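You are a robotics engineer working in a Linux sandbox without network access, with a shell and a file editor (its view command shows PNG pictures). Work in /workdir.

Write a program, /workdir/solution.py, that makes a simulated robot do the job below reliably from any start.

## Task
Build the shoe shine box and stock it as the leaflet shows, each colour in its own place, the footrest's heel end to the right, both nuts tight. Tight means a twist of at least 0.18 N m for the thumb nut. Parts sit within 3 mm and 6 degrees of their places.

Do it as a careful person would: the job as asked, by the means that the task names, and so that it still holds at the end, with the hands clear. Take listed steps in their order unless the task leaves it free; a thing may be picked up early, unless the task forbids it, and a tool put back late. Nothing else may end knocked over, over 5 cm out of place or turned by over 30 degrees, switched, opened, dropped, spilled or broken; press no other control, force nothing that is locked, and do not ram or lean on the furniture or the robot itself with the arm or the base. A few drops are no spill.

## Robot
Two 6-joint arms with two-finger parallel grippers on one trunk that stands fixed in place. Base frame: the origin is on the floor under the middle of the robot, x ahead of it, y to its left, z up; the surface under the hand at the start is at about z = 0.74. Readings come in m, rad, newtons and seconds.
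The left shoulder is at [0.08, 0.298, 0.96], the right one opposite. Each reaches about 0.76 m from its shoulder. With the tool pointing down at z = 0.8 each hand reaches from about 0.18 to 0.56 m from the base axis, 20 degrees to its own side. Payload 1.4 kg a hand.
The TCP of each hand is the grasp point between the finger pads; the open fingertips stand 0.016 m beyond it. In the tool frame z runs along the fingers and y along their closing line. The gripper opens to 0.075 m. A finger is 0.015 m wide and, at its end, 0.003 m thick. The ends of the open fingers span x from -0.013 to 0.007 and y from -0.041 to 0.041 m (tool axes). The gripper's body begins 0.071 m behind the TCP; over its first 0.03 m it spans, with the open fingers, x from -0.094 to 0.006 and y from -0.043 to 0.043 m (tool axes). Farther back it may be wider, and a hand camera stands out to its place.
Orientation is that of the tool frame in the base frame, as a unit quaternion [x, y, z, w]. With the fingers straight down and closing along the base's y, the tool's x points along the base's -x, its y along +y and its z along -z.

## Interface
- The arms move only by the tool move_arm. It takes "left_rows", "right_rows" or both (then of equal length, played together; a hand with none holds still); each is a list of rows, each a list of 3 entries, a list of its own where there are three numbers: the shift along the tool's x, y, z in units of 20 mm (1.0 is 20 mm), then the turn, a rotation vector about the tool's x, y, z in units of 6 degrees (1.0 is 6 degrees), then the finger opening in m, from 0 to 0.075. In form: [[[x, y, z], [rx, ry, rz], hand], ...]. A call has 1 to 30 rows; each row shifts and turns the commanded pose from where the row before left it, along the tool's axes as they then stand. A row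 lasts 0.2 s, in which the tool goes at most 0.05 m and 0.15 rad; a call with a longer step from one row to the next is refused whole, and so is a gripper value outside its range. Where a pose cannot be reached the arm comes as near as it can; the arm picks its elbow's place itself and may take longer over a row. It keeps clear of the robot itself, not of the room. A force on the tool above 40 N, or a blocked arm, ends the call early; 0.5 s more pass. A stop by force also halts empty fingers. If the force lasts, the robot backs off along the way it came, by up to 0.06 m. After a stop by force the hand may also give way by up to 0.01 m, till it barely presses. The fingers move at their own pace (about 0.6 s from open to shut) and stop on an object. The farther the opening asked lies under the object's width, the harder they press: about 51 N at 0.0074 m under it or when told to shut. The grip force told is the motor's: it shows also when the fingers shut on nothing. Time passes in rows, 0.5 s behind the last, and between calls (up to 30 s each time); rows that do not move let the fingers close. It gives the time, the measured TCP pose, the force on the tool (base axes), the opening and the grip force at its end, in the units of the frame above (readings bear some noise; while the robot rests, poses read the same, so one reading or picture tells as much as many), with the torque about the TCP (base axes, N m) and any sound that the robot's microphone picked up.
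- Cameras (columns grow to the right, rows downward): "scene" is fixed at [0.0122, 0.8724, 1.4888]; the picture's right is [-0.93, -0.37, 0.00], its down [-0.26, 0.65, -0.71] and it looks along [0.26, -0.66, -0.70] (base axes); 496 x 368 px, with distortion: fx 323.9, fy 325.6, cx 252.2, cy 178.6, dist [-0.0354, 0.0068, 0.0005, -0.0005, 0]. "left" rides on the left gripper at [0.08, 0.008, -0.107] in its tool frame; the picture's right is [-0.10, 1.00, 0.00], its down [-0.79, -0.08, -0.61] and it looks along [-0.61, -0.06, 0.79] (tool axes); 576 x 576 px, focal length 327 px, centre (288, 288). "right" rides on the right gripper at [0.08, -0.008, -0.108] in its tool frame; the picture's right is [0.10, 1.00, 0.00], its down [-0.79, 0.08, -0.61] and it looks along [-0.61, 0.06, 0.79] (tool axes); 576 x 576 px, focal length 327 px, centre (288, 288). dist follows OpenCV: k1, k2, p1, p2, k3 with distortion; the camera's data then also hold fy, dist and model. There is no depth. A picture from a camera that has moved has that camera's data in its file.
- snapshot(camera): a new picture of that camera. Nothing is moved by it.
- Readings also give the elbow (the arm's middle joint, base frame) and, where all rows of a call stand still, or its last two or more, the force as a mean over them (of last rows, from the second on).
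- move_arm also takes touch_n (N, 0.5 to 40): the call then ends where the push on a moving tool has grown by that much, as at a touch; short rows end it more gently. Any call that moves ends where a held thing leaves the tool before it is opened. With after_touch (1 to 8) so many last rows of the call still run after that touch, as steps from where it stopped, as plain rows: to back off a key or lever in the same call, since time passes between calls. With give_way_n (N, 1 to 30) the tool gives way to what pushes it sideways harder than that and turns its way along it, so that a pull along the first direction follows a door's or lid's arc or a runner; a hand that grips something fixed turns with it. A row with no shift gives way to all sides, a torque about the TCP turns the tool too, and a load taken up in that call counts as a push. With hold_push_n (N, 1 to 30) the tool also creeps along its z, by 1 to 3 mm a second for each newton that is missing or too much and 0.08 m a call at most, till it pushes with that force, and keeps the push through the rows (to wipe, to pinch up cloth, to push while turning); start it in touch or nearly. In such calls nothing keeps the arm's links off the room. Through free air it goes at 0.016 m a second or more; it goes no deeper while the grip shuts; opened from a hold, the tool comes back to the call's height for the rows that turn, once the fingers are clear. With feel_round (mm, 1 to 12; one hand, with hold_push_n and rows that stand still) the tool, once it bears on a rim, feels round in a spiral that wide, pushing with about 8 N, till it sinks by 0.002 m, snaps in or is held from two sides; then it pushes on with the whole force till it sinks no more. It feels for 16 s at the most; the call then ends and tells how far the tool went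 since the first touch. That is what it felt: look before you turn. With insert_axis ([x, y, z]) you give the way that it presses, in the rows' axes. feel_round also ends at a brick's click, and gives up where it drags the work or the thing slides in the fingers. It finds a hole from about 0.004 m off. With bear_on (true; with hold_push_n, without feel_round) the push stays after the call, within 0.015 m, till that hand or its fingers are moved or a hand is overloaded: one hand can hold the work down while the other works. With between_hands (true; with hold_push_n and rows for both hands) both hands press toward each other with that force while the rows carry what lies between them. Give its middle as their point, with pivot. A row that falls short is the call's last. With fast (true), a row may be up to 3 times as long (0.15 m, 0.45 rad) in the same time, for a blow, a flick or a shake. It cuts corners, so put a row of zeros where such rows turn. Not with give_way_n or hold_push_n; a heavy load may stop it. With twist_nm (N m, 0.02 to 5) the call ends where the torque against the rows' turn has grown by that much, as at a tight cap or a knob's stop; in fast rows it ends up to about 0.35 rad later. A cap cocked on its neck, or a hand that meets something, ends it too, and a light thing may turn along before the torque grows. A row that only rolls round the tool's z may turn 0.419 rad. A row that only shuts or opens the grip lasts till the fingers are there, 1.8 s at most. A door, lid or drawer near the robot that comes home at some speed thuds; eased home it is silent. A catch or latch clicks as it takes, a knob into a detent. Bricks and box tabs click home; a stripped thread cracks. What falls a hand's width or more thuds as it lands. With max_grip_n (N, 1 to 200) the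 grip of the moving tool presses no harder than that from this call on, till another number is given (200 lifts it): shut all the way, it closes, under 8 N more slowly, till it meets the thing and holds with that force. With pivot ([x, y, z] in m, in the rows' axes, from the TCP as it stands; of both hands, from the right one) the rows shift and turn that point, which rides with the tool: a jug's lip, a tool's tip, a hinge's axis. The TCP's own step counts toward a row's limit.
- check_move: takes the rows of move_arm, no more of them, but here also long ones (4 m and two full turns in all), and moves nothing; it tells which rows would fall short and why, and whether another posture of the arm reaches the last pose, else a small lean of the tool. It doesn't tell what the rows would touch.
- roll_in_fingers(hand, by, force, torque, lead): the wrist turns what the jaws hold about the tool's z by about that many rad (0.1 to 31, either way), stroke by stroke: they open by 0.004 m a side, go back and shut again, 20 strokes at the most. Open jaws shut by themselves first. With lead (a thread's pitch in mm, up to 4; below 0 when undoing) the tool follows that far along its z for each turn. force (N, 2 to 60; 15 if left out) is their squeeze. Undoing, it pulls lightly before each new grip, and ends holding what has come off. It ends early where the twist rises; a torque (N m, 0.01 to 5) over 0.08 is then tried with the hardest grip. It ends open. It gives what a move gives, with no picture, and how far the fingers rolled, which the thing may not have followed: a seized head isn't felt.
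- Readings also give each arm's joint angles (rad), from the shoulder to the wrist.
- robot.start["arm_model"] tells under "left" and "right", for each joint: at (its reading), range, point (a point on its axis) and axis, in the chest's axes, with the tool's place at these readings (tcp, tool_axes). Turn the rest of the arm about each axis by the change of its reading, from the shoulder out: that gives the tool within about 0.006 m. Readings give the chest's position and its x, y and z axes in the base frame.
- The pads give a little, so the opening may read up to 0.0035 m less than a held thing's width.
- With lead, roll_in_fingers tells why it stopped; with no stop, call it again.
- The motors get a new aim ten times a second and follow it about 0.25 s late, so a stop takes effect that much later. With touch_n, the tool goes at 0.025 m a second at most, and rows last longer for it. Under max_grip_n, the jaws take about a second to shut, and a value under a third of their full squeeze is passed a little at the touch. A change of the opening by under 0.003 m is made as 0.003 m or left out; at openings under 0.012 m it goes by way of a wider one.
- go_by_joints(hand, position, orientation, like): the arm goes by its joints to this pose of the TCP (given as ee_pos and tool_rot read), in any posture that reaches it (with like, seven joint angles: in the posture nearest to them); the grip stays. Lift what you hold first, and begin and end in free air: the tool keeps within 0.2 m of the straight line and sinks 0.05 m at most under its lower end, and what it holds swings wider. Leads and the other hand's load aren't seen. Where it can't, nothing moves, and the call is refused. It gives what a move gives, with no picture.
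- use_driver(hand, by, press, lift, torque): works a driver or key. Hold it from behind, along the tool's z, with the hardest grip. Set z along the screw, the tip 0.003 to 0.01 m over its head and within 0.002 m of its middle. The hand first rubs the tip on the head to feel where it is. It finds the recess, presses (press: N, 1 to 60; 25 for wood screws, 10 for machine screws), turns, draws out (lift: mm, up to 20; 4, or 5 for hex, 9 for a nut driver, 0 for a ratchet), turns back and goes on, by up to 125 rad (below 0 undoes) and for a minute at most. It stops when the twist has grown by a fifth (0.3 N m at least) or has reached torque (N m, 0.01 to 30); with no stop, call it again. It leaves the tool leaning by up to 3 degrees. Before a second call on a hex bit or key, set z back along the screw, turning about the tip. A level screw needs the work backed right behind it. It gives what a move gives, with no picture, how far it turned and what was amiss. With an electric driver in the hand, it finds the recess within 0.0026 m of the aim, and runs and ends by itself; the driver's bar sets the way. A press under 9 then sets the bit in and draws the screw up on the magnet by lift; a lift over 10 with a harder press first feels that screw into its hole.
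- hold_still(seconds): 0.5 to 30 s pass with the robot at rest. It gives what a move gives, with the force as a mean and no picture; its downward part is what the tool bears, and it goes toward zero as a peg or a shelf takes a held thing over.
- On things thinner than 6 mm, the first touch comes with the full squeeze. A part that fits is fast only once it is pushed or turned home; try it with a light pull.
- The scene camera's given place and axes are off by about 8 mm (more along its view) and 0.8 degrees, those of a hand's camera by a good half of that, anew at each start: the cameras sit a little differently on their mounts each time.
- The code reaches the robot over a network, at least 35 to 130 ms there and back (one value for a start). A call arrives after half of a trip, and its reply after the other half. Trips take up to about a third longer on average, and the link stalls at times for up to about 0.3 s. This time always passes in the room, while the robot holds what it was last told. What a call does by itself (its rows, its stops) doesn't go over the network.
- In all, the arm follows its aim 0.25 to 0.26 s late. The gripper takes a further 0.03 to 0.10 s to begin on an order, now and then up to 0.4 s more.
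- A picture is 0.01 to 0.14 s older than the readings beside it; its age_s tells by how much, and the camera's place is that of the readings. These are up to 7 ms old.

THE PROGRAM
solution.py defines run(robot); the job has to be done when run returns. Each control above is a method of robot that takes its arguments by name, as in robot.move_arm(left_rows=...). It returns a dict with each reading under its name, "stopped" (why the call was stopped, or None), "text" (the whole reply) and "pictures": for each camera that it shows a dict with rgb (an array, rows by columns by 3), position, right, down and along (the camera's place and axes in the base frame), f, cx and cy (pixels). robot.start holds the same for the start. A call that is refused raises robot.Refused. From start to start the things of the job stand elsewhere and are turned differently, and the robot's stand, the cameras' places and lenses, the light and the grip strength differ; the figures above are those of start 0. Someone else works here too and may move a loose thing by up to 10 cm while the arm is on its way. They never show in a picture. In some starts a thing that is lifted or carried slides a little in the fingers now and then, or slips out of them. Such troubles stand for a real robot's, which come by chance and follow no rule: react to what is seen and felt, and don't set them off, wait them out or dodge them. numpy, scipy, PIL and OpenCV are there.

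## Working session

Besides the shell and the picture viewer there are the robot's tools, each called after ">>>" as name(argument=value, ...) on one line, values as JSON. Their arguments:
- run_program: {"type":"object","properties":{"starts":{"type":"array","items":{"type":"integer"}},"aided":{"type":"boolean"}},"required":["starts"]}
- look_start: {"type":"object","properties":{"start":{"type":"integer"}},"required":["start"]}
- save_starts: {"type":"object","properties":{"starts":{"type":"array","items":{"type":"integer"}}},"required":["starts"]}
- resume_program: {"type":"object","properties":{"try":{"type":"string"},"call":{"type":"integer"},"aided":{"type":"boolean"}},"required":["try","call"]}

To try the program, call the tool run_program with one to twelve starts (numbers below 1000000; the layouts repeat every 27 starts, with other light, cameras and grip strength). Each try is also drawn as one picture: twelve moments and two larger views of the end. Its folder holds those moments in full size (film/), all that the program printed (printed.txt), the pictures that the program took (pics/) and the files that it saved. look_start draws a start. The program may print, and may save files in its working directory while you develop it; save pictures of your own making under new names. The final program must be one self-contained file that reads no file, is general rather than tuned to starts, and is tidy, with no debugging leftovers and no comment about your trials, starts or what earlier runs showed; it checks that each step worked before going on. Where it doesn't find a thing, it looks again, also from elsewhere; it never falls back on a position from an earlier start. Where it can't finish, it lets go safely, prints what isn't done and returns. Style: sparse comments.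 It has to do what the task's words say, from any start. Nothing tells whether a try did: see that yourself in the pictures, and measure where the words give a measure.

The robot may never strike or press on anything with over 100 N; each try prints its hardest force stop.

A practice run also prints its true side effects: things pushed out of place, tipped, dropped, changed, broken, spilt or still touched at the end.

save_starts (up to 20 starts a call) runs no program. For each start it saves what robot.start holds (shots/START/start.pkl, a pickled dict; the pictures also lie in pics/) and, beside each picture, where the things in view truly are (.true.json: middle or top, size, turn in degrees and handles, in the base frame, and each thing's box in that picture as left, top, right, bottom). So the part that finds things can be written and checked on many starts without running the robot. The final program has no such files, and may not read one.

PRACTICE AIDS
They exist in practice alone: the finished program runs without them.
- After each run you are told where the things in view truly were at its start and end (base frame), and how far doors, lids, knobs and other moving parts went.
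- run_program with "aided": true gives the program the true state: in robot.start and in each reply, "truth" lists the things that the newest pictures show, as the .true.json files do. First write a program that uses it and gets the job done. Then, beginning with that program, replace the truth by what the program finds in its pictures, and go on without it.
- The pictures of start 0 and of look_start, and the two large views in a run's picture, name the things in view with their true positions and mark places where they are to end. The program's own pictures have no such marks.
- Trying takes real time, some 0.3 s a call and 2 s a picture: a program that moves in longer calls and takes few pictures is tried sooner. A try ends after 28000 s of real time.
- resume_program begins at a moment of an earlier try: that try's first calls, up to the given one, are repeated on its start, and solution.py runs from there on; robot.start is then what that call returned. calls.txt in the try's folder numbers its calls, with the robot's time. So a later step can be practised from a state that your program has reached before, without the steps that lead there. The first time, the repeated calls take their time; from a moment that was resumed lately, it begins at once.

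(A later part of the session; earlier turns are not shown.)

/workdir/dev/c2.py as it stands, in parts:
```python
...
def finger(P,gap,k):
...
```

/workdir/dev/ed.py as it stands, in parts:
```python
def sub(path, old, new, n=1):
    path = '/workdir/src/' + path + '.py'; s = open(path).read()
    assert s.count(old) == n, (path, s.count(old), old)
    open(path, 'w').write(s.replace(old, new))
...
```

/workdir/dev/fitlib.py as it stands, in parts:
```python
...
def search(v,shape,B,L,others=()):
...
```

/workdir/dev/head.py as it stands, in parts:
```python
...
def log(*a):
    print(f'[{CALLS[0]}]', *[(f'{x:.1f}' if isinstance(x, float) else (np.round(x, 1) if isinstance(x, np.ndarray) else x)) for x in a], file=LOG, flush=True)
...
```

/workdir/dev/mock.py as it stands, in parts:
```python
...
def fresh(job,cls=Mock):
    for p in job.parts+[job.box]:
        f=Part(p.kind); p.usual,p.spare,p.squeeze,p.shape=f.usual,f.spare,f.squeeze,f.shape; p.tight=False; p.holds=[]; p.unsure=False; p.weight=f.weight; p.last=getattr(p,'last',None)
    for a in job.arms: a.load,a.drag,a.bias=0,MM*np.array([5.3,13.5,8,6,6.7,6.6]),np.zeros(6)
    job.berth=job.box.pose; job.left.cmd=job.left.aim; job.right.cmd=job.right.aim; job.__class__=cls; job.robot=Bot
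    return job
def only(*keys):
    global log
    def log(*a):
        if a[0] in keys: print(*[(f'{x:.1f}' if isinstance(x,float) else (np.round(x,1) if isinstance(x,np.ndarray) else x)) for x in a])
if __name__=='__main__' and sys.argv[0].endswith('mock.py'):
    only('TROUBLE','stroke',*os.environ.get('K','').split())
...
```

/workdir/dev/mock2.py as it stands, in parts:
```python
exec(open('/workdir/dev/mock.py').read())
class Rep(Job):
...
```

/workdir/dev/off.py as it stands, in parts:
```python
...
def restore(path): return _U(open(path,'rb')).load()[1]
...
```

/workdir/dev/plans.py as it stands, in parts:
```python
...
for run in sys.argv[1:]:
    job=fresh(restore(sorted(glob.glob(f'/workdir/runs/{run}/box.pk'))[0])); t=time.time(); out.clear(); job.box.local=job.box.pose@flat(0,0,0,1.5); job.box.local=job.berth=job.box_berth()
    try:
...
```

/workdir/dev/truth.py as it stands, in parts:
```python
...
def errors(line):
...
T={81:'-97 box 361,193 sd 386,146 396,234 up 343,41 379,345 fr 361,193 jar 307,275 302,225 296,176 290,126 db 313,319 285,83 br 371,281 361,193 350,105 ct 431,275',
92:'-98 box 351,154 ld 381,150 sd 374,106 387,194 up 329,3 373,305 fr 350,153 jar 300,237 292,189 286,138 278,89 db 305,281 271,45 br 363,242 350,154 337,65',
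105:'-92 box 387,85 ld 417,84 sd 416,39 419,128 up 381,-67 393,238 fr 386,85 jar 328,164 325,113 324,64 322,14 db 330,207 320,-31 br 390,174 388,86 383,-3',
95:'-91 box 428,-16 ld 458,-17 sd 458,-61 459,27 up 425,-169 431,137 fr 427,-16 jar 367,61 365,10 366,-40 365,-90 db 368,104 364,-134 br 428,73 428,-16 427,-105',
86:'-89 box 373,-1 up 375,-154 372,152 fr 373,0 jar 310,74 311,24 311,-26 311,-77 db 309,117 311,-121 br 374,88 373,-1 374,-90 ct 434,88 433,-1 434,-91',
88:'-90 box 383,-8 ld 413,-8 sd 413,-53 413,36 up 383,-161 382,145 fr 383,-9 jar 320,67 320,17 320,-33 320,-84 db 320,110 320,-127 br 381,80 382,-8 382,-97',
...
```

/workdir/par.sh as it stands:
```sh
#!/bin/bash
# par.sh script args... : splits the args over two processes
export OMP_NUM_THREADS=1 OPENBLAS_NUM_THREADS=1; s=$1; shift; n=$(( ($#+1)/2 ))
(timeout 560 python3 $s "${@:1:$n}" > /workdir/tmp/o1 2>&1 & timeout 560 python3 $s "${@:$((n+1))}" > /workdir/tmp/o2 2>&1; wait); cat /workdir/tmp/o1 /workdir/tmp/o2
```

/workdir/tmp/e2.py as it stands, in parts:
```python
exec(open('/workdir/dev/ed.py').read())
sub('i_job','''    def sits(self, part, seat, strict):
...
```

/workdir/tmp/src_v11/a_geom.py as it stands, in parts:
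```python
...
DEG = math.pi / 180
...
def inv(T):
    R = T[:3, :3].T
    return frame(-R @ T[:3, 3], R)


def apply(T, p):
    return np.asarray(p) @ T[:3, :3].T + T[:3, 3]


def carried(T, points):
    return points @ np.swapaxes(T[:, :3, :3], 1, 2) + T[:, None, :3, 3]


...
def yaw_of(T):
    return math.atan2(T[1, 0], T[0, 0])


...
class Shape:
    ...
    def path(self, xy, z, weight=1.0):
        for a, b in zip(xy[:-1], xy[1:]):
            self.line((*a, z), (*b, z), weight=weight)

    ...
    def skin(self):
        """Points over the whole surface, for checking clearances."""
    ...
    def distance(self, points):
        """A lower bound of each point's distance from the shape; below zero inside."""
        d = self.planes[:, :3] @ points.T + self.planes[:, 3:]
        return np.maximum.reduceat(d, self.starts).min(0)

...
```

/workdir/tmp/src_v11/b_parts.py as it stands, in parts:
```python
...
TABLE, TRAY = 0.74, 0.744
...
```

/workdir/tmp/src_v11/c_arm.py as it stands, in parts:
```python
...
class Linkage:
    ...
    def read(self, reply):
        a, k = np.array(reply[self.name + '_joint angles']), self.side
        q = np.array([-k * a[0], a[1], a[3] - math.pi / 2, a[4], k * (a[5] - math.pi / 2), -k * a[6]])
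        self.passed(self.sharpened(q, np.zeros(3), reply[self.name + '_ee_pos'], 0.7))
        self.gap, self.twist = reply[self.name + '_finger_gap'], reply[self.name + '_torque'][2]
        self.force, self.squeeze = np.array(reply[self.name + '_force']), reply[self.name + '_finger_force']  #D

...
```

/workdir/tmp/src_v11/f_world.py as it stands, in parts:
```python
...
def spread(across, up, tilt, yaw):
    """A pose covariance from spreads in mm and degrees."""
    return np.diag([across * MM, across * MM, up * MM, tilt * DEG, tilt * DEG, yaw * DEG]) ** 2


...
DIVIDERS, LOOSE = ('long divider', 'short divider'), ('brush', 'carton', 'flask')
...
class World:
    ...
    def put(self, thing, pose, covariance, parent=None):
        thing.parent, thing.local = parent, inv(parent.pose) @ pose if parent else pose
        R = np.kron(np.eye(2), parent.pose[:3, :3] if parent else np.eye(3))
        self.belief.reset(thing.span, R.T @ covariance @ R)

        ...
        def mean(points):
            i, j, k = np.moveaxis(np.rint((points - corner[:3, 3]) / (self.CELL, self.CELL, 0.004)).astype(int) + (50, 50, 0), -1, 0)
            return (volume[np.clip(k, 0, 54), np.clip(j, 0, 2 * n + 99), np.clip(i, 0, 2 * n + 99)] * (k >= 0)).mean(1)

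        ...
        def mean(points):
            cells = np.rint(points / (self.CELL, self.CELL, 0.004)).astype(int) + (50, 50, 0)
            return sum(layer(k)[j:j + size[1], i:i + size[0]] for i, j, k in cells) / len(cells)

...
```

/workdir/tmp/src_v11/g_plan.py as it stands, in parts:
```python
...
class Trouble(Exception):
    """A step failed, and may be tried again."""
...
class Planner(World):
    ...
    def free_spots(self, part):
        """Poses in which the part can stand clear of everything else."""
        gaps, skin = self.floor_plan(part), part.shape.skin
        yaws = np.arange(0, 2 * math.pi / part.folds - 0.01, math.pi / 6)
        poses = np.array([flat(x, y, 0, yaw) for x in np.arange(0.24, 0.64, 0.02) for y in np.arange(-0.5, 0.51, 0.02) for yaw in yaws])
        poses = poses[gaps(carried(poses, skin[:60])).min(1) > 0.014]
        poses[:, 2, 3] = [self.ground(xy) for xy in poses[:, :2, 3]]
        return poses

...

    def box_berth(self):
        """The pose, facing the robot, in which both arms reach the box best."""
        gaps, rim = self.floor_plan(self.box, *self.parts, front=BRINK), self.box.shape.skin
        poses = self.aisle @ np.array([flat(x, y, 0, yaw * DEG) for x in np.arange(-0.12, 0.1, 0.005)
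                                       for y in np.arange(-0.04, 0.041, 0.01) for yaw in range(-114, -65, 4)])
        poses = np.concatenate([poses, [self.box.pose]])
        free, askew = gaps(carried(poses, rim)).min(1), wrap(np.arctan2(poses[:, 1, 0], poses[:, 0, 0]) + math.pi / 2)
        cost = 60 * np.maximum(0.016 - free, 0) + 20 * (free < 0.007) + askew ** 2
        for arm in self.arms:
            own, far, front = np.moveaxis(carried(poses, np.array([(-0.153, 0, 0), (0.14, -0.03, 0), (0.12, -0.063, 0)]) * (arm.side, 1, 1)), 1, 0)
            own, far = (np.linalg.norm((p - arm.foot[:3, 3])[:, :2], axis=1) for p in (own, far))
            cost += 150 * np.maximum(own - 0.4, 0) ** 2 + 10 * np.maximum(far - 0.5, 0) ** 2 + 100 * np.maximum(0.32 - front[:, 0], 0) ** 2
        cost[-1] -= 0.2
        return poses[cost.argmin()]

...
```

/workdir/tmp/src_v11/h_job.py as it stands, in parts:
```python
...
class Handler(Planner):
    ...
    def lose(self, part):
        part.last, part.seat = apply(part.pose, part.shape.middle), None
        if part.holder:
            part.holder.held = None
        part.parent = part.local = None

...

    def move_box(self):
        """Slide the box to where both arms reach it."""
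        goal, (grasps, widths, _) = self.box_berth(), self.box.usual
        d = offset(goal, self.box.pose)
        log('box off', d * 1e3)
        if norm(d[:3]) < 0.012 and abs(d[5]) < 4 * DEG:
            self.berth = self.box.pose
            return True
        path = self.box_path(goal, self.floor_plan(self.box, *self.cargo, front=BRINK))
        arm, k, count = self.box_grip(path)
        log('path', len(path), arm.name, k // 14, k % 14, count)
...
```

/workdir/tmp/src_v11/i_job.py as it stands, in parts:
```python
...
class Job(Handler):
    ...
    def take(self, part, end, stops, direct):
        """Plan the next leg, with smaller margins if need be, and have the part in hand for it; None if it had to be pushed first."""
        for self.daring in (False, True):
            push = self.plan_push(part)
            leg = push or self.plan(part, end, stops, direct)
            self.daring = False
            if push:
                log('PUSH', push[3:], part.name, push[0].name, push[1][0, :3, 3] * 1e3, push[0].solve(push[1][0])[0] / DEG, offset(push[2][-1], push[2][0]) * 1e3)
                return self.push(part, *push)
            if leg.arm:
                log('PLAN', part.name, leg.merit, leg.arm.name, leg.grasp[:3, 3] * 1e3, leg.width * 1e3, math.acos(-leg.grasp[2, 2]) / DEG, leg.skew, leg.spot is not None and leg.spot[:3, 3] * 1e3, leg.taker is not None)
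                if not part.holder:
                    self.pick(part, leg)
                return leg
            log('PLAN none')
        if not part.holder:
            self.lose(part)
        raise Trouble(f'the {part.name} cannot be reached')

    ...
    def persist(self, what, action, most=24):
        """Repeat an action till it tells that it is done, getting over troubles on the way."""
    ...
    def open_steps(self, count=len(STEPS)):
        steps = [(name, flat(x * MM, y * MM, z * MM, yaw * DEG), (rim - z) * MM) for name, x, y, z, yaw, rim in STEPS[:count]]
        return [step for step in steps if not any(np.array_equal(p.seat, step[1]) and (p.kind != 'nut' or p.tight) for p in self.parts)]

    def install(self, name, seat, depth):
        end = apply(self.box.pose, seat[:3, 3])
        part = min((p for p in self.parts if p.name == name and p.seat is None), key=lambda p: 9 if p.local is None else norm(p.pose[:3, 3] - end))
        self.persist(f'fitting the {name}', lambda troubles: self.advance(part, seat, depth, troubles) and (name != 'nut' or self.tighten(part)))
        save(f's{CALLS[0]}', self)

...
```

```bash
cd /workdir; cat > tmp/stg.py <<'E'
import glob,re
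for f in sorted(glob.glob('/workdir/runs/0[234]*_start*/log.txt')):
    r=f.split('/')[-2]
    if r<'028' or r=='031_start94': continue
    L=open(f).read().split('\n')
    for i,l in enumerate(L):
        if re.search(r'PLAN (short|long) divider.*\] (False|True)$',l):
            nxt=[]
            for m in L[i+1:]:
                if ' PLAN ' in m: nxt.append(m[:110]); break
                if 'divider q' in m and 'track' in m: nxt.append(re.search(r'q (\S+)',m).group(1))
                if 'TROUBLE' in m: nxt.append(m[-30:])
            print(r,int(r.split('start')[1])%27,l[:120],'\n      ->',*nxt)
E
python3 tmp/stg.py | tail -50
```

```text
028_start62 8 [494] PLAN long divider 2.2 left [-0.4  0.4 27.2] 4.4 1.4 (0, 0) [620.  -75.2 874.5] False 
      -> 0.83 0.94 [501] PLAN long divider 2.0 left [-20.   0.  23.] 5.0 0.0 (0, 0) False False
028_start62 8 [593] PLAN short divider 1.6 left [11.2  0.  30.1] 5.0 28.0 (5, 0) [480. 500. 740.] False 
      -> 0.79 e the short divider was missed [612] PLAN short divider 1.7 left [11.2  0.  30.1] 5.0 28.0 (5, 0) [480. 500. 740.] False
028_start62 8 [612] PLAN short divider 1.7 left [11.2  0.  30.1] 5.0 28.0 (5, 0) [480. 500. 740.] False 
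      -> 0.80 0.76 0.90 0.82 [626] PLAN long divider 0.9 left [-26.    0.   26.2] 5.0 49.0 (0, 0) [600. 120. 740.] False
028_start62 8 [626] PLAN long divider 0.9 left [-26.    0.   26.2] 5.0 49.0 (0, 0) [600. 120. 740.] False 
      -> 0.03 ng divider is not where it was [680] PLAN none
028_start67 13 [128] PLAN short divider 2.3 right [30.5  1.8 57.1] 4.3 29.7 (0, 0) [ 240. -120.  740.] False 
      -> 0.85 0.41 [143] PLAN none
028_start67 13 [143] PLAN short divider 2.0 left [-41.3  13.7  15.2] 30.5 90.0 (0, 0) [ 359.9  166.  1001.6] True 
      -> 0.92 0.82 0.92 0.81 0.87 [162] PLAN short divider 2.3 right [15.9 -0.1 24.1] 4.3 6.9 (0, 0) False False
028_start67 13 [302] PLAN short divider 1.7 left [16.9  0.  30.8] 5.0 14.0 (5, 0) [540. 160. 740.] False 
      -> 0.84 0.74 0.85 0.77 [316] PLAN short divider 2.1 left [-15.   0.  24.] 5.0 0.0 (0, 0) False False
028_start73 19 [122] PLAN short divider 2.3 left [-20.4  -0.6  46.2] 4.1 18.8 (0, 0) [260.   0. 740.] False 
      -> 0.76 0.72 [129] PLAN short divider 2.1 right [-15.   0.  24.] 5.0 0.0 (0, 0) False False
028_start73 19 [141] PLAN short divider 2.3 right [-15.1   0.7  47.6] 4.3 2.8 (0, 0) [ 540. -160.  740.] False 
      -> 0.81 0.75 [148] PLAN short divider 2.1 right [-15.   0.  24.] 5.0 0.0 (0, 0) False False
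028_start73 19 [251] PLAN short divider 2.2 right [34.6 -1.9 62.5] 4.3 82.6 (0, 0) [441.5 144.5 916.3] True 
      -> 0.62 0.05 is not where it should be held [257] PLAN short divider 2.7 right [55.7 -5.1 81.2] 4.3 93.0 (0, 0) [436.9  54.8 927.5] True
028_start73 19 [257] PLAN short divider 2.7 right [55.7 -5.1 81.2] 4.3 93.0 (0, 0) [436.9  54.8 927.5] True 
      -> 0.56 0.54 r the short divider was missed [267] PLAN short divider 2.2 right [ 55.7 -14.2  88.6] 4.3 78.5 (0, 0) [520. -60. 740.] False
028_start73 19 [267] PLAN short divider 2.2 right [ 55.7 -14.2  88.6] 4.3 78.5 (0, 0) [520. -60. 740.] False 
      -> 0.65 0.34 [283] PLAN none
028_start73 19 [283] PLAN short divider 1.7 right [-45.  -14.2  15.2] 30.5 90.0 (0, 0) [434.5 -54.8 921.8] True 
      -> 0.73 r the short divider was missed [300] PLAN none
028_start76 22 [159] PLAN short divider 1.9 left [16.9  0.  30.8] 5.0 14.0 (0, 0) [240.  40. 740.] False 
      -> 0.79 0.75 0.92 0.65 [172] PLAN short divider 2.1 left [15.  0. 24.] 5.0 0.0 (0, 0) False False
028_start78 24 [90] PLAN short divider 2.3 left [-29.4  -0.   36. ] 4.3 24.9 (0, 0) [540. 140. 740.] False 
      -> 0.87 0.80 [97] PLAN short divider 2.1 left [15.  0. 24.] 5.0 0.0 (0, 0) False False
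030_start93 12 [119] PLAN short divider 2.3 left [14.1 -0.6 27.5] 4.1 3.3 (0, 0) [480. 400. 740.] False 
      -> 0.84 0.88 [126] PLAN short divider 2.1 left [14.   0.  22.9] 5.0 7.0 (0, 0) False False
031_start100 19 [88] PLAN long divider 2.2 left [-0.8  0.2 21. ] 4.3 0.9 (0, 0) [260. -60. 740.] False 
      -> 0.81 0.95 [95] PLAN long divider 2.1 right [ 1.  -0.  21.9] 5.0 7.0 (0, 0) False False
031_start103 22 [121] PLAN short divider 1.9 left [16.9  0.  29.8] 5.0 14.0 (0, 0) [520. 160. 740.] False 
      -> 0.76 0.84 0.82 0.73 [134] PLAN short divider 2.1 left [-15.   0.  23.] 5.0 0.0 (0, 0) False False
031_start82 1 [106] PLAN short divider 1.1 left [-38.6   0.   28.6] 5.0 35.0 (5, 0) [560. 180. 740.] False 
      -> 0.79 0.92 0.89 0.92 [120] PLAN short divider 2.1 left [-15.   0.  23.] 5.0 0.0 (0, 0) False False
031_start87 6 [77] PLAN short divider 1.8 left [16.   0.  29.9] 5.0 7.0 (5, 0) [540. 140. 740.] False 
      -> 0.76 0.82 0.85 0.79 [90] PLAN short divider 2.1 left [-14.    0.   22.9] 5.0 7.0 (0, 0) False False
031_start89 8 [213] PLAN long divider 2.0 left [ 0.7 -0.1 23.6] 4.3 0.5 (0, 0) [520.  40. 740.] False 
      -> 0.66 0.81 [220] PLAN long divider 2.0 left [ 1.9 -0.  21.8] 5.0 14.0 (0, 0) False False
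031_start89 8 [271] PLAN short divider 2.3 left [-29.4  -0.2  31.5] 4.1 0.5 (0, 0) [520. 120. 740.] False 
      -> 0.89 0.87 [278] PLAN short divider 2.0 left [13.1  0.  22.8] 5.0 14.0 (0, 0) False False
035_start121 13 [116] PLAN short divider 1.7 left [16.9  0.  22.8] 5.0 14.0 (0, 5) [560. 180. 740.] False 
      -> 0.87 0.75 0.85 0.75 [130] PLAN short divider 2.1 left [15.  0. 23.] 5.0 0.0 (0, 0) False False
040_start163 1 [117] PLAN short divider 1.1 left [-38.6   0.   28.6] 5.0 35.0 (5, 0) [560. 180. 740.] False 
      -> 0.82 0.86 0.85 0.82 [132] PLAN short divider 2.1 left [-15.   0.  23.] 5.0 0.0 (0, 0) False False
040_start168 6 [80] PLAN short divider 1.9 left [16.   0.  29.9] 5.0 7.0 (5, 0) [260.  80. 740.] False 
      -> 0.81 0.85 0.69 0.57 [94] PLAN short divider 2.0 right [-15.   0.  30.] 5.0 0.0 (0, 0) False False
```

```bash
cd /workdir; grep -n "^TABLE\|TRAY =" src/*.py | head -3; grep -n -A6 "^def inv\|^def carried" src/a_geom.py; grep -n -A12 "def distance" src/a_geom.py
cat > tmp/e.py <<'E'
exec(open('/workdir/dev/ed.py').read())
sub('g_plan','''        poses = poses[gaps(carried(poses, skin[:60])).min(1) > 0.014]
''','''        # A divider on its edge may topple, and then needs room to be picked up.
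        poses = poses[gaps(carried(poses, skin[:60])).min(1) > (0.05 if part.kind in DIVIDERS and not self.daring else 0.014)]
''')
sub('g_plan','''    def box_berth(self):
        """The pose, facing the robot, in which both arms reach the box best."""
''','''    def box_gaps(self, part, poses):
        """How far the box would be from the part at each of the poses."""
        points = carried(np.linalg.inv(poses) @ part.pose, part.shape.skin[:20])
        return self.box.shape.distance(points.reshape(-1, 3)).reshape(len(poses), -1).min(1)

    def hemmed_in(self, part):
        """Whether the part lies on the table, too close to the box for a finger."""
        return apply(part.pose, part.shape.skin)[:, 2].min() < TABLE + 0.005 and self.box_gaps(part, self.box.pose[None])[0] < 0.018

    def box_berth(self, shunned=()):
        """The pose, facing the robot and away from the shunned parts, in which both arms reach the box best."""
''')
sub('g_plan','''        cost[-1] -= 0.2
''','''        cost += sum(60 * np.maximum(0.033 - self.box_gaps(part, poses), 0) for part in shunned)
        cost[-1] -= 0.2
''')
sub('h_job','''    def move_box(self):
''','''    def move_box(self, *shunned):
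''')
sub('h_job','self.box_berth(), self.box.usual','self.box_berth(shunned), self.box.usual')
sub('i_job','''        if not part.holder:
            self.lose(part)
        raise Trouble(f'the {part.name} cannot be reached')
''','''        if not part.holder:
            if self.hemmed_in(part):
                self.persist('moving the box', lambda _: self.move_box(part))
            self.lose(part)
        raise Trouble(f'the {part.name} cannot be reached')
''')
E
python3 tmp/e.py
cat > tmp/t1.py <<'E'
exec(open('/workdir/dev/mock.py').read().split("if __name__")[0])
only('TROUBLE','PLAN','box off','path','PLAN none')
job,views,part=restore('/workdir/runs/040_start168/seek116.pk')
pose=part.pose.copy()
class M2(Mock):
    def seek(s,p): s.put(p,pose,spread(1,1,1,1))
job=fresh(job,M2)
print(part.pose[:3,3],job.hemmed_in(part),job.box_gaps(part,job.box.pose[None]))
t=time.time()
for step in job.open_steps(): job.install(*step)
print(job.box.pose[:3,3],yaw_of(job.box.pose)/DEG,job.n,time.time()-t)
E
export OMP_NUM_THREADS=1 OPENBLAS_NUM_THREADS=1; timeout 500 python3 tmp/t1.py 2>&1 | cut -c1-150 | head -50
```

```text
src/b_parts.py:5:TABLE, TRAY = 0.74, 0.744
55:def inv(T):
56-    R = T[:3, :3].T
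57-    return frame(-R @ T[:3, 3], R)
58-
59-
60-def apply(T, p):
61-    return np.asarray(p) @ T[:3, :3].T + T[:3, 3]
--
64:def carried(T, points):
65-    return points @ np.swapaxes(T[:, :3, :3], 1, 2) + T[:, None, :3, 3]
66-
67-
68-def raised(T, height):
69-    T = np.array(T)
70-    T[..., 2, 3] += height
258:    def distance(self, points):
259-        """A lower bound of each point's distance from the shape; below zero inside."""
260-        d = self.planes[:, :3] @ points.T + self.planes[:, 3:]
261-        return np.maximum.reduceat(d, self.starts).min(0)
262-
263-    def buries(self, points):
264-        """Which points lie well inside the shape, and in none of its (x, y, radius) bores."""
265-        solid = [np.hypot(*(points[:, :2] / MM - (x, y)).T) > radius for x, y, radius in self.bores]
266-        return np.all(solid + [self.distance(points) < -2.5 * MM], 0)
[0.25 0.08 0.74] True [0.]
PLAN none
PLAN none
box off [ 25.9  -1.4   0.    0.    0.  -65.9]
path 5 left 10 4 5
box off [0. 0. 0. 0. 0. 0.]
TROUBLE fitting the short divider the short divider cannot be reached
PLAN short divider 2.1 left [ 45.  -14.2  14.6] 30.0 90.0 (0, 0) [ 354.5  117.7 1014.2] True
PLAN short divider 2.2 right [-13.7   0.   22.2] 5.0 0.1 (0, 0) False False
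PLAN short divider 1.9 left [14.   0.  29.9] 5.0 7.0 (5, 0) False False
PLAN black brush 1.9 right [ 2.9 -0.  50. ] 48.0 21.0 (0, 0) False False
PLAN brown brush 2.0 right [-1.9  0.  50.3] 48.0 14.0 (0, 0) False False
PLAN natural brush 2.1 right [ 0.   0.  50.5] 48.0 0.0 (0, 0) False False
PLAN blue carton 1.6 right [-15.8   0.   49.1] 48.0 28.0 (0, 0) False False
PLAN flask 1.6 right [-4.6  0.  54.6] 48.0 35.0 (0, 0) False False
PLAN green carton 1.7 right [-2.9  0.  49.5] 48.0 21.0 (0, 0) False False
PLAN black jar 2.2 right [ 0.  0. 40.] 40.0 0.0 (0, 0) False False
PLAN brown jar 2.2 right [ 0.  0. 40.] 40.0 0.0 (0, 0) False False
PLAN oxblood jar 2.2 right [ 0.  0. 40.] 40.0 0.0 (0, 0) False False
PLAN neutral jar 2.2 right [ 0.  0. 40.] 40.0 0.0 (0, 0) False False
PLAN black dauber 2.1 right [ 0.5 -1.9 69.8] 24.0 14.0 (0, 0) False False
PLAN natural dauber 2.2 right [ 0.  0. 70.] 24.0 0.0 (0, 0) False False
PLAN upright 1.6 left [ 4.6 -0.  86.6] 50.0 35.0 (0, 0) False False
PLAN upright 2.1 left [ 0.  0. 88.] 16.0 0.0 (0, 0) False False
PLAN footrest 1.9 left [-1.   0.  10.9] 50.0 7.0 (0, 0) False False
PLAN nut 1.8 left [ 0.  0. 19.] 25.0 0.0 (0, 0) False False
PLAN nut 1.3 right [-1.2 -4.4 17.6] 25.0 35.0 (0, 0) False False
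[ 0.41 -0.    0.74] -93.07094942330505 510 16.03944993019104
```

```bash
cd /workdir; cat > tmp/t2.py <<'E'
exec(open('/workdir/dev/mock.py').read().split("if __name__")[0])
out=[]
def log(*a):
    if a[0] in ('TROUBLE','PLAN none') or (a[0]=='PLAN' and (a[-2] is not False)): out.append(' '.join(str(f'{x:.1f}' if isinstance(x,float) else (np.round(x,0) if isinstance(x,np.ndarray) else x)) for x in a))
for run in sys.argv[1:]:
    try: job=fresh(restore(f'/workdir/runs/{run}/box.pk'))
    except Exception as e: continue
    out.clear()
    try:
        for step in job.open_steps(3): job.install(*step)
    except Exception as e: out.append('EXC '+repr(e)[:80])
    if out: print(run,int(run.split('start')[1])%27,*out[:4],sep='\n    ' if len(out)>1 else ' ')
E
./par.sh tmp/t2.py $(ls -d runs/0[34]*/box.pk runs/028*/box.pk | cut -d/ -f2) | cut -c1-170
```

```text
028_start60 6 PLAN short divider 1.9 left [16.  0. 30.] 5.0 7.0 (5, 0) [260. 500. 740.] False
028_start76
    22
    PLAN upright 2.1 left [ 0.  0. 88.] 16.0 0.0 (0, 0) [340. 500. 740.] False
    PLAN short divider 1.9 left [17.  0. 30.] 5.0 14.0 (0, 0) [560. 460. 740.] False
031_start103
    22
    PLAN upright 2.1 left [ 0.  0. 88.] 16.0 0.0 (0, 0) [320. 500. 740.] False
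    PLAN short divider 1.9 left [17.  0. 30.] 5.0 14.0 (0, 0) [560. 460. 740.] False
031_start82 1 PLAN short divider 1.1 left [-39.   0.  29.] 5.0 35.0 (5, 0) [560. 140. 740.] False
031_start84 3 PLAN upright 2.1 left [ 0.  0. 88.] 50.0 0.0 (0, 0) [440. 500. 740.] False
031_start87 6 PLAN short divider 1.8 left [16.  0. 30.] 5.0 7.0 (5, 0) [280. 500. 740.] False
031_start94 13 PLAN short divider 1.7 left [17.  0. 23.] 5.0 14.0 (0, 5) [580. 380. 740.] False
035_start121 13 PLAN short divider 1.7 left [17.  0. 23.] 5.0 14.0 (0, 5) [580. 360. 740.] False
039_start157 22 PLAN upright 2.1 left [ 0.  0. 88.] 16.0 0.0 (0, 0) [360. 500. 740.] False
040_start163 1 PLAN short divider 1.1 left [-39.   0.  29.] 5.0 35.0 (5, 0) [560. 140. 740.] False
040_start165 3 PLAN upright 2.1 left [ 0.  0. 88.] 50.0 0.0 (0, 0) [420. 480. 740.] False
040_start168 6 PLAN short divider 1.9 left [16.  0. 30.] 5.0 7.0 (5, 0) [280. 500. 740.] False
```

>>> look_start(start=168)

```text
clock: 0.0
left_ee_pos: [0.2621, 0.0826, 1.0187]
left_tool_rot: [0.001, 1.0, 0.002, 0.003]
left_force: [0.6, 0.1, -0.7]
left_torque: [-0.02, 0.02, -0.01]
left_finger_gap: 0.0749
left_finger_force: 0.0
left_joint angles: [0.728, 0.227, 0.0, 1.417, 1.496, 1.578, 0.726]
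left_elbow: [0.1192, 0.2471, 1.2171]
right_ee_pos: [0.249, -0.4811, 0.9662]
right_tool_rot: [0.003, 1.0, -0.005, 0.003]
right_force: [-0.2, -1.0, -0.4]
right_torque: [0.0, 0.01, -0.02]
right_finger_gap: 0.0749
right_finger_force: 0.0
right_joint angles: [-0.66, 0.079, 0.0, 1.796, 1.255, 1.574, -0.654]
right_elbow: [0.092, -0.325, 1.2229]
chest position: [0.0001, -0.0001, 0.9601]
chest axes: [[1.0, 0.0002, 0.0], [-0.0002, 1.0, 0.0], [0.0, 0.0, 1.0]]
pictures: runs/041_start168/pics/000_scene.png, runs/041_start168/pics/000_right.png, runs/041_start168/pics/000_left.png
```

View /workdir/runs/041_start168/pics/000_scene.png

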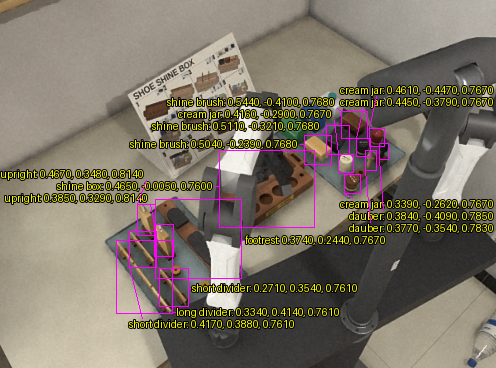

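```bash
cd /workdir; cat dev/truth.py; ls -t tmp | head -20; for r in runs/040*; do echo $r $(grep -h "RESULT .* brush" $r/log.txt | sed 's/.*RESULT//; s/ brush//' | awk '{gsub(/[\[\]]/,""); printf "%s %s %s | ", $1,$2,$3}'); done; grep -rl "cream jar" /tmp/bash_jobs* 2>/dev/null | head -3; grep -l "truth.py" /tmp/bash_jobs*/*/* 2>/dev/null | head
```

```text
import numpy as np,sys
SEATS={'box':[(0,0)],'ld':[(0,30)],'sd':[(44.5,30),(-44.5,30)],'up':[(153.2,0),(-153.2,0)],'fr':[(0,0)],'jar':[(x,-63.1) for x in(-75.1,-25,25,75.1)],'db':[(-119.15,-63.1),(119.15,-63.1)],
 'br':[(x,-.25) for x in(-89.05,0,89.05)],'ct':[(x,60.25) for x in(-89.05,0,89.05)]}
def errors(line):
    w=line.split(); yaw=np.radians(float(w[0])); items=[];k=None
    for t in w[1:]:
        if t in SEATS: k=t
        else: items.append((k,np.array(eval(t),float)))
    c=items[0][1]
    for _ in range(3):
        R=np.array([[np.cos(yaw),-np.sin(yaw)],[np.sin(yaw),np.cos(yaw)]]); out=[]
        for k,p in items:
            l=(p-c)@R; s=np.array(min(SEATS[k],key=lambda s:np.linalg.norm(l-s))); out.append((k,s,l-s))
        A=np.vstack([[[1,0,-s[1]],[0,1,s[0]]] for k,s,e in out if k not in('br','ct')]); b=np.concatenate([e for k,s,e in out if k not in('br','ct')])
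        W=np.repeat([{'box':3,'ld':2,'sd':2,'up':2}.get(k,1) for k,s,e in out if k not in('br','ct')],2)
        d=np.linalg.lstsq(A*W[:,None],b*W,rcond=None)[0]; c=c+R@d[:2]; yaw+=d[2]
    return out
T={81:'-97 box 361,193 sd 386,146 396,234 up 343,41 379,345 fr 361,193 jar 307,275 302,225 296,176 290,126 db 313,319 285,83 br 371,281 361,193 350,105 ct 431,275',
92:'-98 box 351,154 ld 381,150 sd 374,106 387,194 up 329,3 373,305 fr 350,153 jar 300,237 292,189 286,138 278,89 db 305,281 271,45 br 363,242 350,154 337,65',
105:'-92 box 387,85 ld 417,84 sd 416,39 419,128 up 381,-67 393,238 fr 386,85 jar 328,164 325,113 324,64 322,14 db 330,207 320,-31 br 390,174 388,86 383,-3',
95:'-91 box 428,-16 ld 458,-17 sd 458,-61 459,27 up 425,-169 431,137 fr 427,-16 jar 367,61 365,10 366,-40 365,-90 db 368,104 364,-134 br 428,73 428,-16 427,-105',
86:'-89 box 373,-1 up 375,-154 372,152 fr 373,0 jar 310,74 311,24 311,-26 311,-77 db 309,117 311,-121 br 374,88 373,-1 374,-90 ct 434,88 433,-1 434,-91',
88:'-90 box 383,-8 ld 413,-8 sd 413,-53 413,36 up 383,-161 382,145 fr 383,-9 jar 320,67 320,17 320,-33 320,-84 db 320,110 320,-127 br 381,80 382,-8 382,-97',
98:'-87 box 389,13 ld 419,14 sd 421,-30 417,58 up 397,-140 382,166 fr 389,12 jar 324,84 325,36 328,-14 330,-64 db 322,130 332,-109 br 386,101 389,13 394,-77',
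102:'-90 box 376,3 ld 406,3 sd 406,-42 406,47 up 376,156 fr 376,2 jar 314,78 313,29 313,-22 314,-72 db 314,122 313,-117 br 375,90 376,3 375,-86 ct 436,90',
101:'-89 box 433,45 up 437,-107 430,198 fr 434,45 jar 369,118 370,69 372,19 373,-31 db 369,163 372,-75 br 431,133 435,45 435,-44 ct 491,136 493,45 495,-44',
90:'-89 box 405,25 up 407,-128 403,178 fr 406,25 jar 343,50 343,-1 343,-51 db 344,-95 br 405,26 406,-64 ct 467,-63',
93:'-91 box 377,-77 ld 407,-77 sd 407,-33 406,-122 up 374,-230 379,76 fr 376,-76 jar 315,0 315,-50 314,-100 313,-150 db 316,44 312,-194 br 377,14 376,-77 374,-166',
104:'-89 box 373,-88 ld 403,-87 sd 404,-131 402,-43 up 376,-240 370,65 fr 372,-89 jar 309,-13 310,-63 311,-114 311,-164 db 307,30 313,-208 br 370,2 372,-87 375,-176'}
T.update({152: '-93 box 376,11 sd 404,-35 408,54 up 369,-142 384,164 fr 376,12 jar 318,89 315,40 313,-10 310,-60 db 319,133 308,-105 br 377,99 376,11 372,-78 ct 440,98', 153: '-89 box 386,5 ld 417,5 sd 416,49 417,-39 up 388,-148 385,158 fr 387,5 jar 323,79 323,29 325,-20 324,-71 db 322,123 325,-114 br 385,95 386,5 387,-83', 154: '-90 box 384,-43 ld 414,-43 sd 414,1 414,-88 up 383,-196 385,110 fr 384,-42 jar 322,34 321,-16 321,-67 321,-117 db 321,77 320,-161 br 384,46 384,-42 383,-132', 155: '-89 box 430,44 sd 461,1 460,89 up 433,-109 428,197 fr 431,45 jar 367,118 368,69 369,19 db 366,162 369,-75 br 428,133 429,45 430,-44 ct 489,134 492,-44', 156: '-90 box 381,-3 ld 411,-3 sd 410,-48 412,41 up 380,-156 382,150 fr 381,-4 jar 319,72 319,23 319,-27 318,-77 db 319,117 317,-121 br 380,87 381,-4 380,-91', 157: '-89 box 383,-4 ld 413,-4 sd 412,40 414,-49 up 380,149 385,-158 fr 384,-5 jar 318,69 320,20 321,-30 321,-80 db 317,113 322,-124 br 381,85 381,-5 384,-93', 158: '-89 box 370,-92 ld 399,-91 sd 401,-135 399,-47 up 372,-245 367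,61 fr 368,-91 jar 306,-18 306,-67 308,-118 308,-168 db 304,26 309,-211 br 367,-3 369,-92 371,-181', 170: '-91 box 399,-13 ld 429,-14 sd 428,-58 430,30 up 396,-166 403,140 fr 400,-14 jar 339,64 338,14 336,-37 335,-87 db 339,108 333,-130 br 401,76 400,-13 396,-101', 175: '-92 box 376,-3 ld 406,-4 sd 408,41 404,-49 up 370,-156 382,150 fr 376,-4 jar 316,75 315,25 312,-24 310,-76 db 318,119 309,-119 br 380,87 376,-4 373,-92', 180: '-90 box 379,7 ld 409,7 sd 409,51 410,-38 up 380,-146 378,160 fr 379,7 jar 316,80 315,30 317,-20 317,-70 db 315,124 317,-113 br 377,97 379,6 380,-82', 197: '-92 box 410,0 ld 440,-1 sd 439,-46 442,43 up 405,-153 415,153 fr 411,0 jar 349,76 348,26 347,-24 346,-74 db 351,120 343,-118 br 415,91 412,0 407,-89', 202: '-91 box 381,-1 ld 410,-1 sd 411,44 409,-46 up 377,-154 384,152 fr 381,1 jar 320,76 319,27 317,-25 317,-74 db 321,121 316,-118 br 382,88 381,-2 379,-89'})
T.update({159: '-86 box 384,85 ld 414,87 sd 417,43 410,131 up 393,-67 374,238 fr 384,86 jar 317,156 320,107 322,56 327,7 db 313,200 329,-37 br 379,173 384,86 389,-4', 160: '-89 box 418,-112 ld 448,-112 sd 449,-157 447,-68 up 420,-265 416,41 fr 419,-113 jar 354,-37 355,-88 355,-137 356,-188 db 354,6 358,-232 br 416,-24 417,-112 419,-201', 161: '-90 box 384,-98 ld 413,-98 sd 413,-143 414,-54 up 382,-251 385,55 fr 384,-98 jar 322,-23 322,-72 320,-122 320,-173 db 322,22 320,-217 br 382,-9 383,-98 382,-187', 162: '-95 box 349,189 ld 379,187 sd 375,142 383,231 up 337,37 362,342 fr 350,189 jar 292,270 288,220 286,168 281,120 db 296,314 276,77 br 357,277 349,189 342,101', 163: '-89 box 378,45 ld 408,45 sd 408,0 408,89 up 377,198 fr 378,46 jar 316,120 316,69 317,20 db 315,164 br 376,134 377,44 378,-45 ct 438,134 439,-45 438,44', 164: '-96 box 443,70 ld 473,67 sd 469,22 478,110 up 427,-82 460,222 fr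 444,70 jar 390,151 384,102 379,53 373,2 db 394,195 367,-41 br 453,156 442,70 433,-19', 165: '-90 box 379,-36 sd 409,-81 409,8 up 381,117 378,-189 fr 380,-35 jar 317,40 316,-11 316,-60 316,-111 db 318,83 315,-155 br 379,53 380,-36 ct 441,52 438,-126', 166: '-92 box 392,39 sd 420,-7 423,82 up 387,-114 396,192 fr 392,40 jar 331,116 330,67 328,15 327,-34 db 333,160 326,-78 br 392,128 390,39 388,-50 ct 454,126', 167: '-89 box 386,2 sd 417,-42 415,47 up 389,-151 382,155 fr 386,2 jar 322,76 323,26 324,-24 325,-74 db 321,119 325,-119 br 383,91 386,1 387,-87 ct 443,93', 169: '-86 box 397,-10 ld 426,-8 sd 430,-52 423,36 up 407,-163 386,143 fr 396,-9 jar 329,61 333,11 336,-39 340,-88 db 326,105 342,-133 br 388,78 397,-10 403,-98', 171: '-87 box 405,17 ld 434,18 sd 436,-26 433,63 up 411,-136 398,170 fr 404,15 jar 339,89 340,39 344,-10 345,-60 db 337,134 347,-106 br 400,106 405,17 408,-72'})
if __name__=='__main__':
  for l in sys.argv[1:] or T.values():
    o=errors(l); print(' '.join(f'{k}{s[0]:.0f}({e[0]:.1f},{e[1]:.1f})' for k,s,e in o if k in('br','ct')),'| worst',max((round(float(np.linalg.norm(e)),1),k) for k,s,e in o))
o1
o2
t2.py
t1.py
e.py
stg.py
a.png
final_v11.py
src_v11
s19.py
s18.py
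e2.py
s17.py
s16.py
flat_035_start119.pk
flat_035_start118.pk
flat_035_start116.pk
flat_035_start113.pk
flat_039_start175.pk
flat_035_start112.pk
runs/040_start159 black 1.4 0.2 | brown 0.7 -2.1 | brown -0.3 0.9 | natural 1.3 -0.9 | natural 0.2 0.3 |
runs/040_start160 black 0.5 -0.5 | brown -0.2 -0.4 | natural -0.3 0.2 |
runs/040_start161 black -0.4 0.6 | brown 0.5 -0.5 | natural 0.5 0.1 |
runs/040_start162 black -3.3 -1. | black 0.1 0.3 | brown -0.3 -0.5 | natural -0.8 0.8 |
runs/040_start163 black -0.1 -0.8 | brown 1.3 -0.7 | natural 0.7 -0.8 |
runs/040_start164 black 0.7 0.4 | brown 0.1 -0.9 | natural 0.1 -0.6 |
runs/040_start165 black -0.5 -0.8 | brown -0.1 0.6 | natural 0.1 -0.2 |
runs/040_start166 black -0.1 -0.1 | brown -0.4 -1.2 | natural -0.6 0.3 |
runs/040_start167 black -0.9 0.2 | brown 0.4 0.7 | natural -0. -0.1 |
runs/040_start168
runs/040_start169 black 0.3 -0.8 | brown -0.4 1. | natural -0.7 0.4 |
runs/040_start171 black 0. 0.2 | brown 0.2 0.9 | natural -0.4 0.2 |
```

```bash
cd /workdir; cat > tmp/t3.py <<'E'
import sys,glob,re; sys.argv=sys.argv[:1]; sys.path.insert(0,'/workdir/dev')
from truth import *
np.set_printoptions(precision=1,suppress=True,linewidth=200)
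rows={0:[],1:[],2:[]}
for n,l in T.items():
    f=glob.glob(f'/workdir/runs/0[34][90]_start{n}/log.txt')
    if not f or n<152: continue
    L=open(f[-1]).read(); o=errors(l); line=f'{n} '
    for i,(c,x) in enumerate((('black',-89.05),('brown',0),('natural',89.05))):
        m=re.findall(rf'RESULT {c} brush \[(.*?)\]',L); e=[e for k,s,e in o if k=='br' and s[0]==x]
        if m and e:
            s=np.array(m[-1].split(),float)[:2]; rows[i].append(np.r_[e[0],e[0]-s,'040' in f[-1]]); line+=f'{c} true {e[0]} true-seen {e[0]-s} | '
    print(line)
for i in rows:
    r=np.array(rows[i]); print(i,r.mean(0),r.std(0),'v11',r[r[:,4]>0].mean(0),r[r[:,4]>0].std(0))
E
python3 tmp/t3.py
```

```text
152 black true [ 1.2 -3.4] true-seen [ 1.1 -1.5] | brown true [ 0.1 -0. ] true-seen [ 0.2 -0.1] | natural true [0.2 0.3] true-seen [0.3 0.8] | 
153 black true [-1.1 -0.3] true-seen [0.7 0.6] | brown true [-0.1 -0.2] true-seen [-0.2 -0.6] | natural true [-1.2 -0.1] true-seen [0.  0.3] | 
154 black true [ 0.2 -0.4] true-seen [-0.8 -0.7] | brown true [-0.9  0.2] true-seen [-0.6 -0.2] | natural true [ 0.1 -0.1] true-seen [-0.2  0.6] | 
155 black true [ 0.3 -0.9] true-seen [1.1 0.9] | brown true [-0.8 -1.2] true-seen [-0.8  0.1] | natural true [-0.8 -1.6] true-seen [-0.7 -0.7] | 
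156 black true [-0.9 -1.6] true-seen [ 0.7 -1.7] | brown true [1.  0.2] true-seen [ 0.7 -0. ] | natural true [-1.  -0.1] true-seen [ 0.3 -0.9] | 
157 black true [-0.4 -0.2] true-seen [0.4 1. ] | brown true [ 0.5 -1.7] true-seen [-0.1 -1. ] | natural true [-0.5 -0.1] true-seen [-0.6 -0.4] | 
158 black true [ 0.3 -0.9] true-seen [1.4 0.3] | brown true [ 0.2 -0.5] true-seen [-0.4 -0.4] | natural true [ 0.2 -0. ] true-seen [ 0.2 -0.4] | 
170 black true [-0.1 -0.2] true-seen [-0.3 -0.7] | brown true [-0.1  1. ] true-seen [ 0.4 -0. ] | natural true [-1.1 -0.9] true-seen [ 0.  -0.9] | 
175 black true [-0.9  0.6] true-seen [-0.7  0.5] | brown true [1.1 0.2] true-seen [0.1 0.1] | natural true [0.1 0.7] true-seen [-0.1 -0.1] | 
180 black true [-1.4 -1.1] true-seen [-1.1 -0.9] | brown true [0.6 0.1] true-seen [ 0.3 -0.7] | natural true [-0.5  0.4] true-seen [-0.7 -0.2] | 
197 black true [-2.3  2.2] true-seen [-0.8  1.4] | brown true [-0.3  2. ] true-seen [0.3 0.5] | natural true [-0.3 -0.2] true-seen [-0.4  0.3] | 
202 black true [ 0.4 -0.4] true-seen [-0.3 -0.5] | brown true [1.4 0.7] true-seen [-0.2  0.2] | natural true [-0.6  0.6] true-seen [0.3 0.5] | 
159 black true [1.2 1. ] true-seen [-0.2  0.8] | brown true [-0.7  0.4] true-seen [-0.4 -0.5] | natural true [ 0.4 -0.3] true-seen [ 0.2 -0.6] | 
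160 black true [ 0.8 -0.7] true-seen [ 0.3 -0.2] | brown true [-0.3 -0.8] true-seen [-0.1 -0.4] | natural true [-0.3  0. ] true-seen [ 0.  -0.2] | 
161 black true [ 0.  -2.3] true-seen [ 0.4 -2.9] | brown true [-0.  -0.4] true-seen [-0.5  0.1] | natural true [-0.1 -0.6] true-seen [-0.6 -0.7] | 
162 black true [1.  0.7] true-seen [0.9 0.4] | brown true [0.3 0. ] true-seen [0.6 0.5] | natural true [-0.5  0.3] true-seen [ 0.3 -0.5] | 
163 black true [-0.1 -1.5] true-seen [-0.  -0.7] | brown true [ 0.8 -0.9] true-seen [-0.5 -0.2] | natural true [ 0.8 -0.2] true-seen [0.1 0.6] | 
164 black true [2.4 0.3] true-seen [ 1.7 -0.1] | brown true [ 0.  -1.2] true-seen [-0.1 -0.3] | natural true [ 0.4 -0.4] true-seen [0.3 0.2] | 
165 black true [-0.  -0.8] true-seen [ 0.5 -0. ] | brown true [-0.1  1. ] true-seen [0.  0.4] | 
166 black true [-0.  -2.3] true-seen [ 0.1 -2.2] | brown true [-0.  -1.6] true-seen [ 0.4 -0.4] | natural true [-0.1 -0.8] true-seen [ 0.5 -1.1] | 
167 black true [-0.  -0.8] true-seen [ 0.9 -1. ] | brown true [1.  0.3] true-seen [ 0.6 -0.4] | natural true [-0.1 -0.6] true-seen [-0.1 -0.5] | 
169 black true [ 0.8 -2.4] true-seen [ 0.5 -1.6] | brown true [0.1 0.5] true-seen [ 0.5 -0.5] | natural true [-0.7  0.5] true-seen [-0.   0.1] | 
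171 black true [-0.1 -0.7] true-seen [-0.1 -0.9] | brown true [-0.   0.6] true-seen [-0.2 -0.3] | natural true [-0.  -0.1] true-seen [ 0.4 -0.3] | 
0 [ 0.  -0.7  0.3 -0.4  0.5] [1.  1.2 0.7 1.1 0.5] v11 [ 0.5 -0.9  0.4 -0.8  1. ] [0.8 1.1 0.5 1.1 0. ]
1 [ 0.2 -0.1  0.  -0.2  0.5] [0.6 0.9 0.4 0.4 0.5] v11 [ 0.1 -0.2  0.  -0.2  1. ] [0.4 0.8 0.4 0.3 0. ]
2 [-0.3 -0.2 -0.  -0.2  0.5] [0.5 0.5 0.4 0.5 0.5] v11 [-0.  -0.2  0.1 -0.3  1. ] [0.4 0.4 0.3 0.5 0. ]
```

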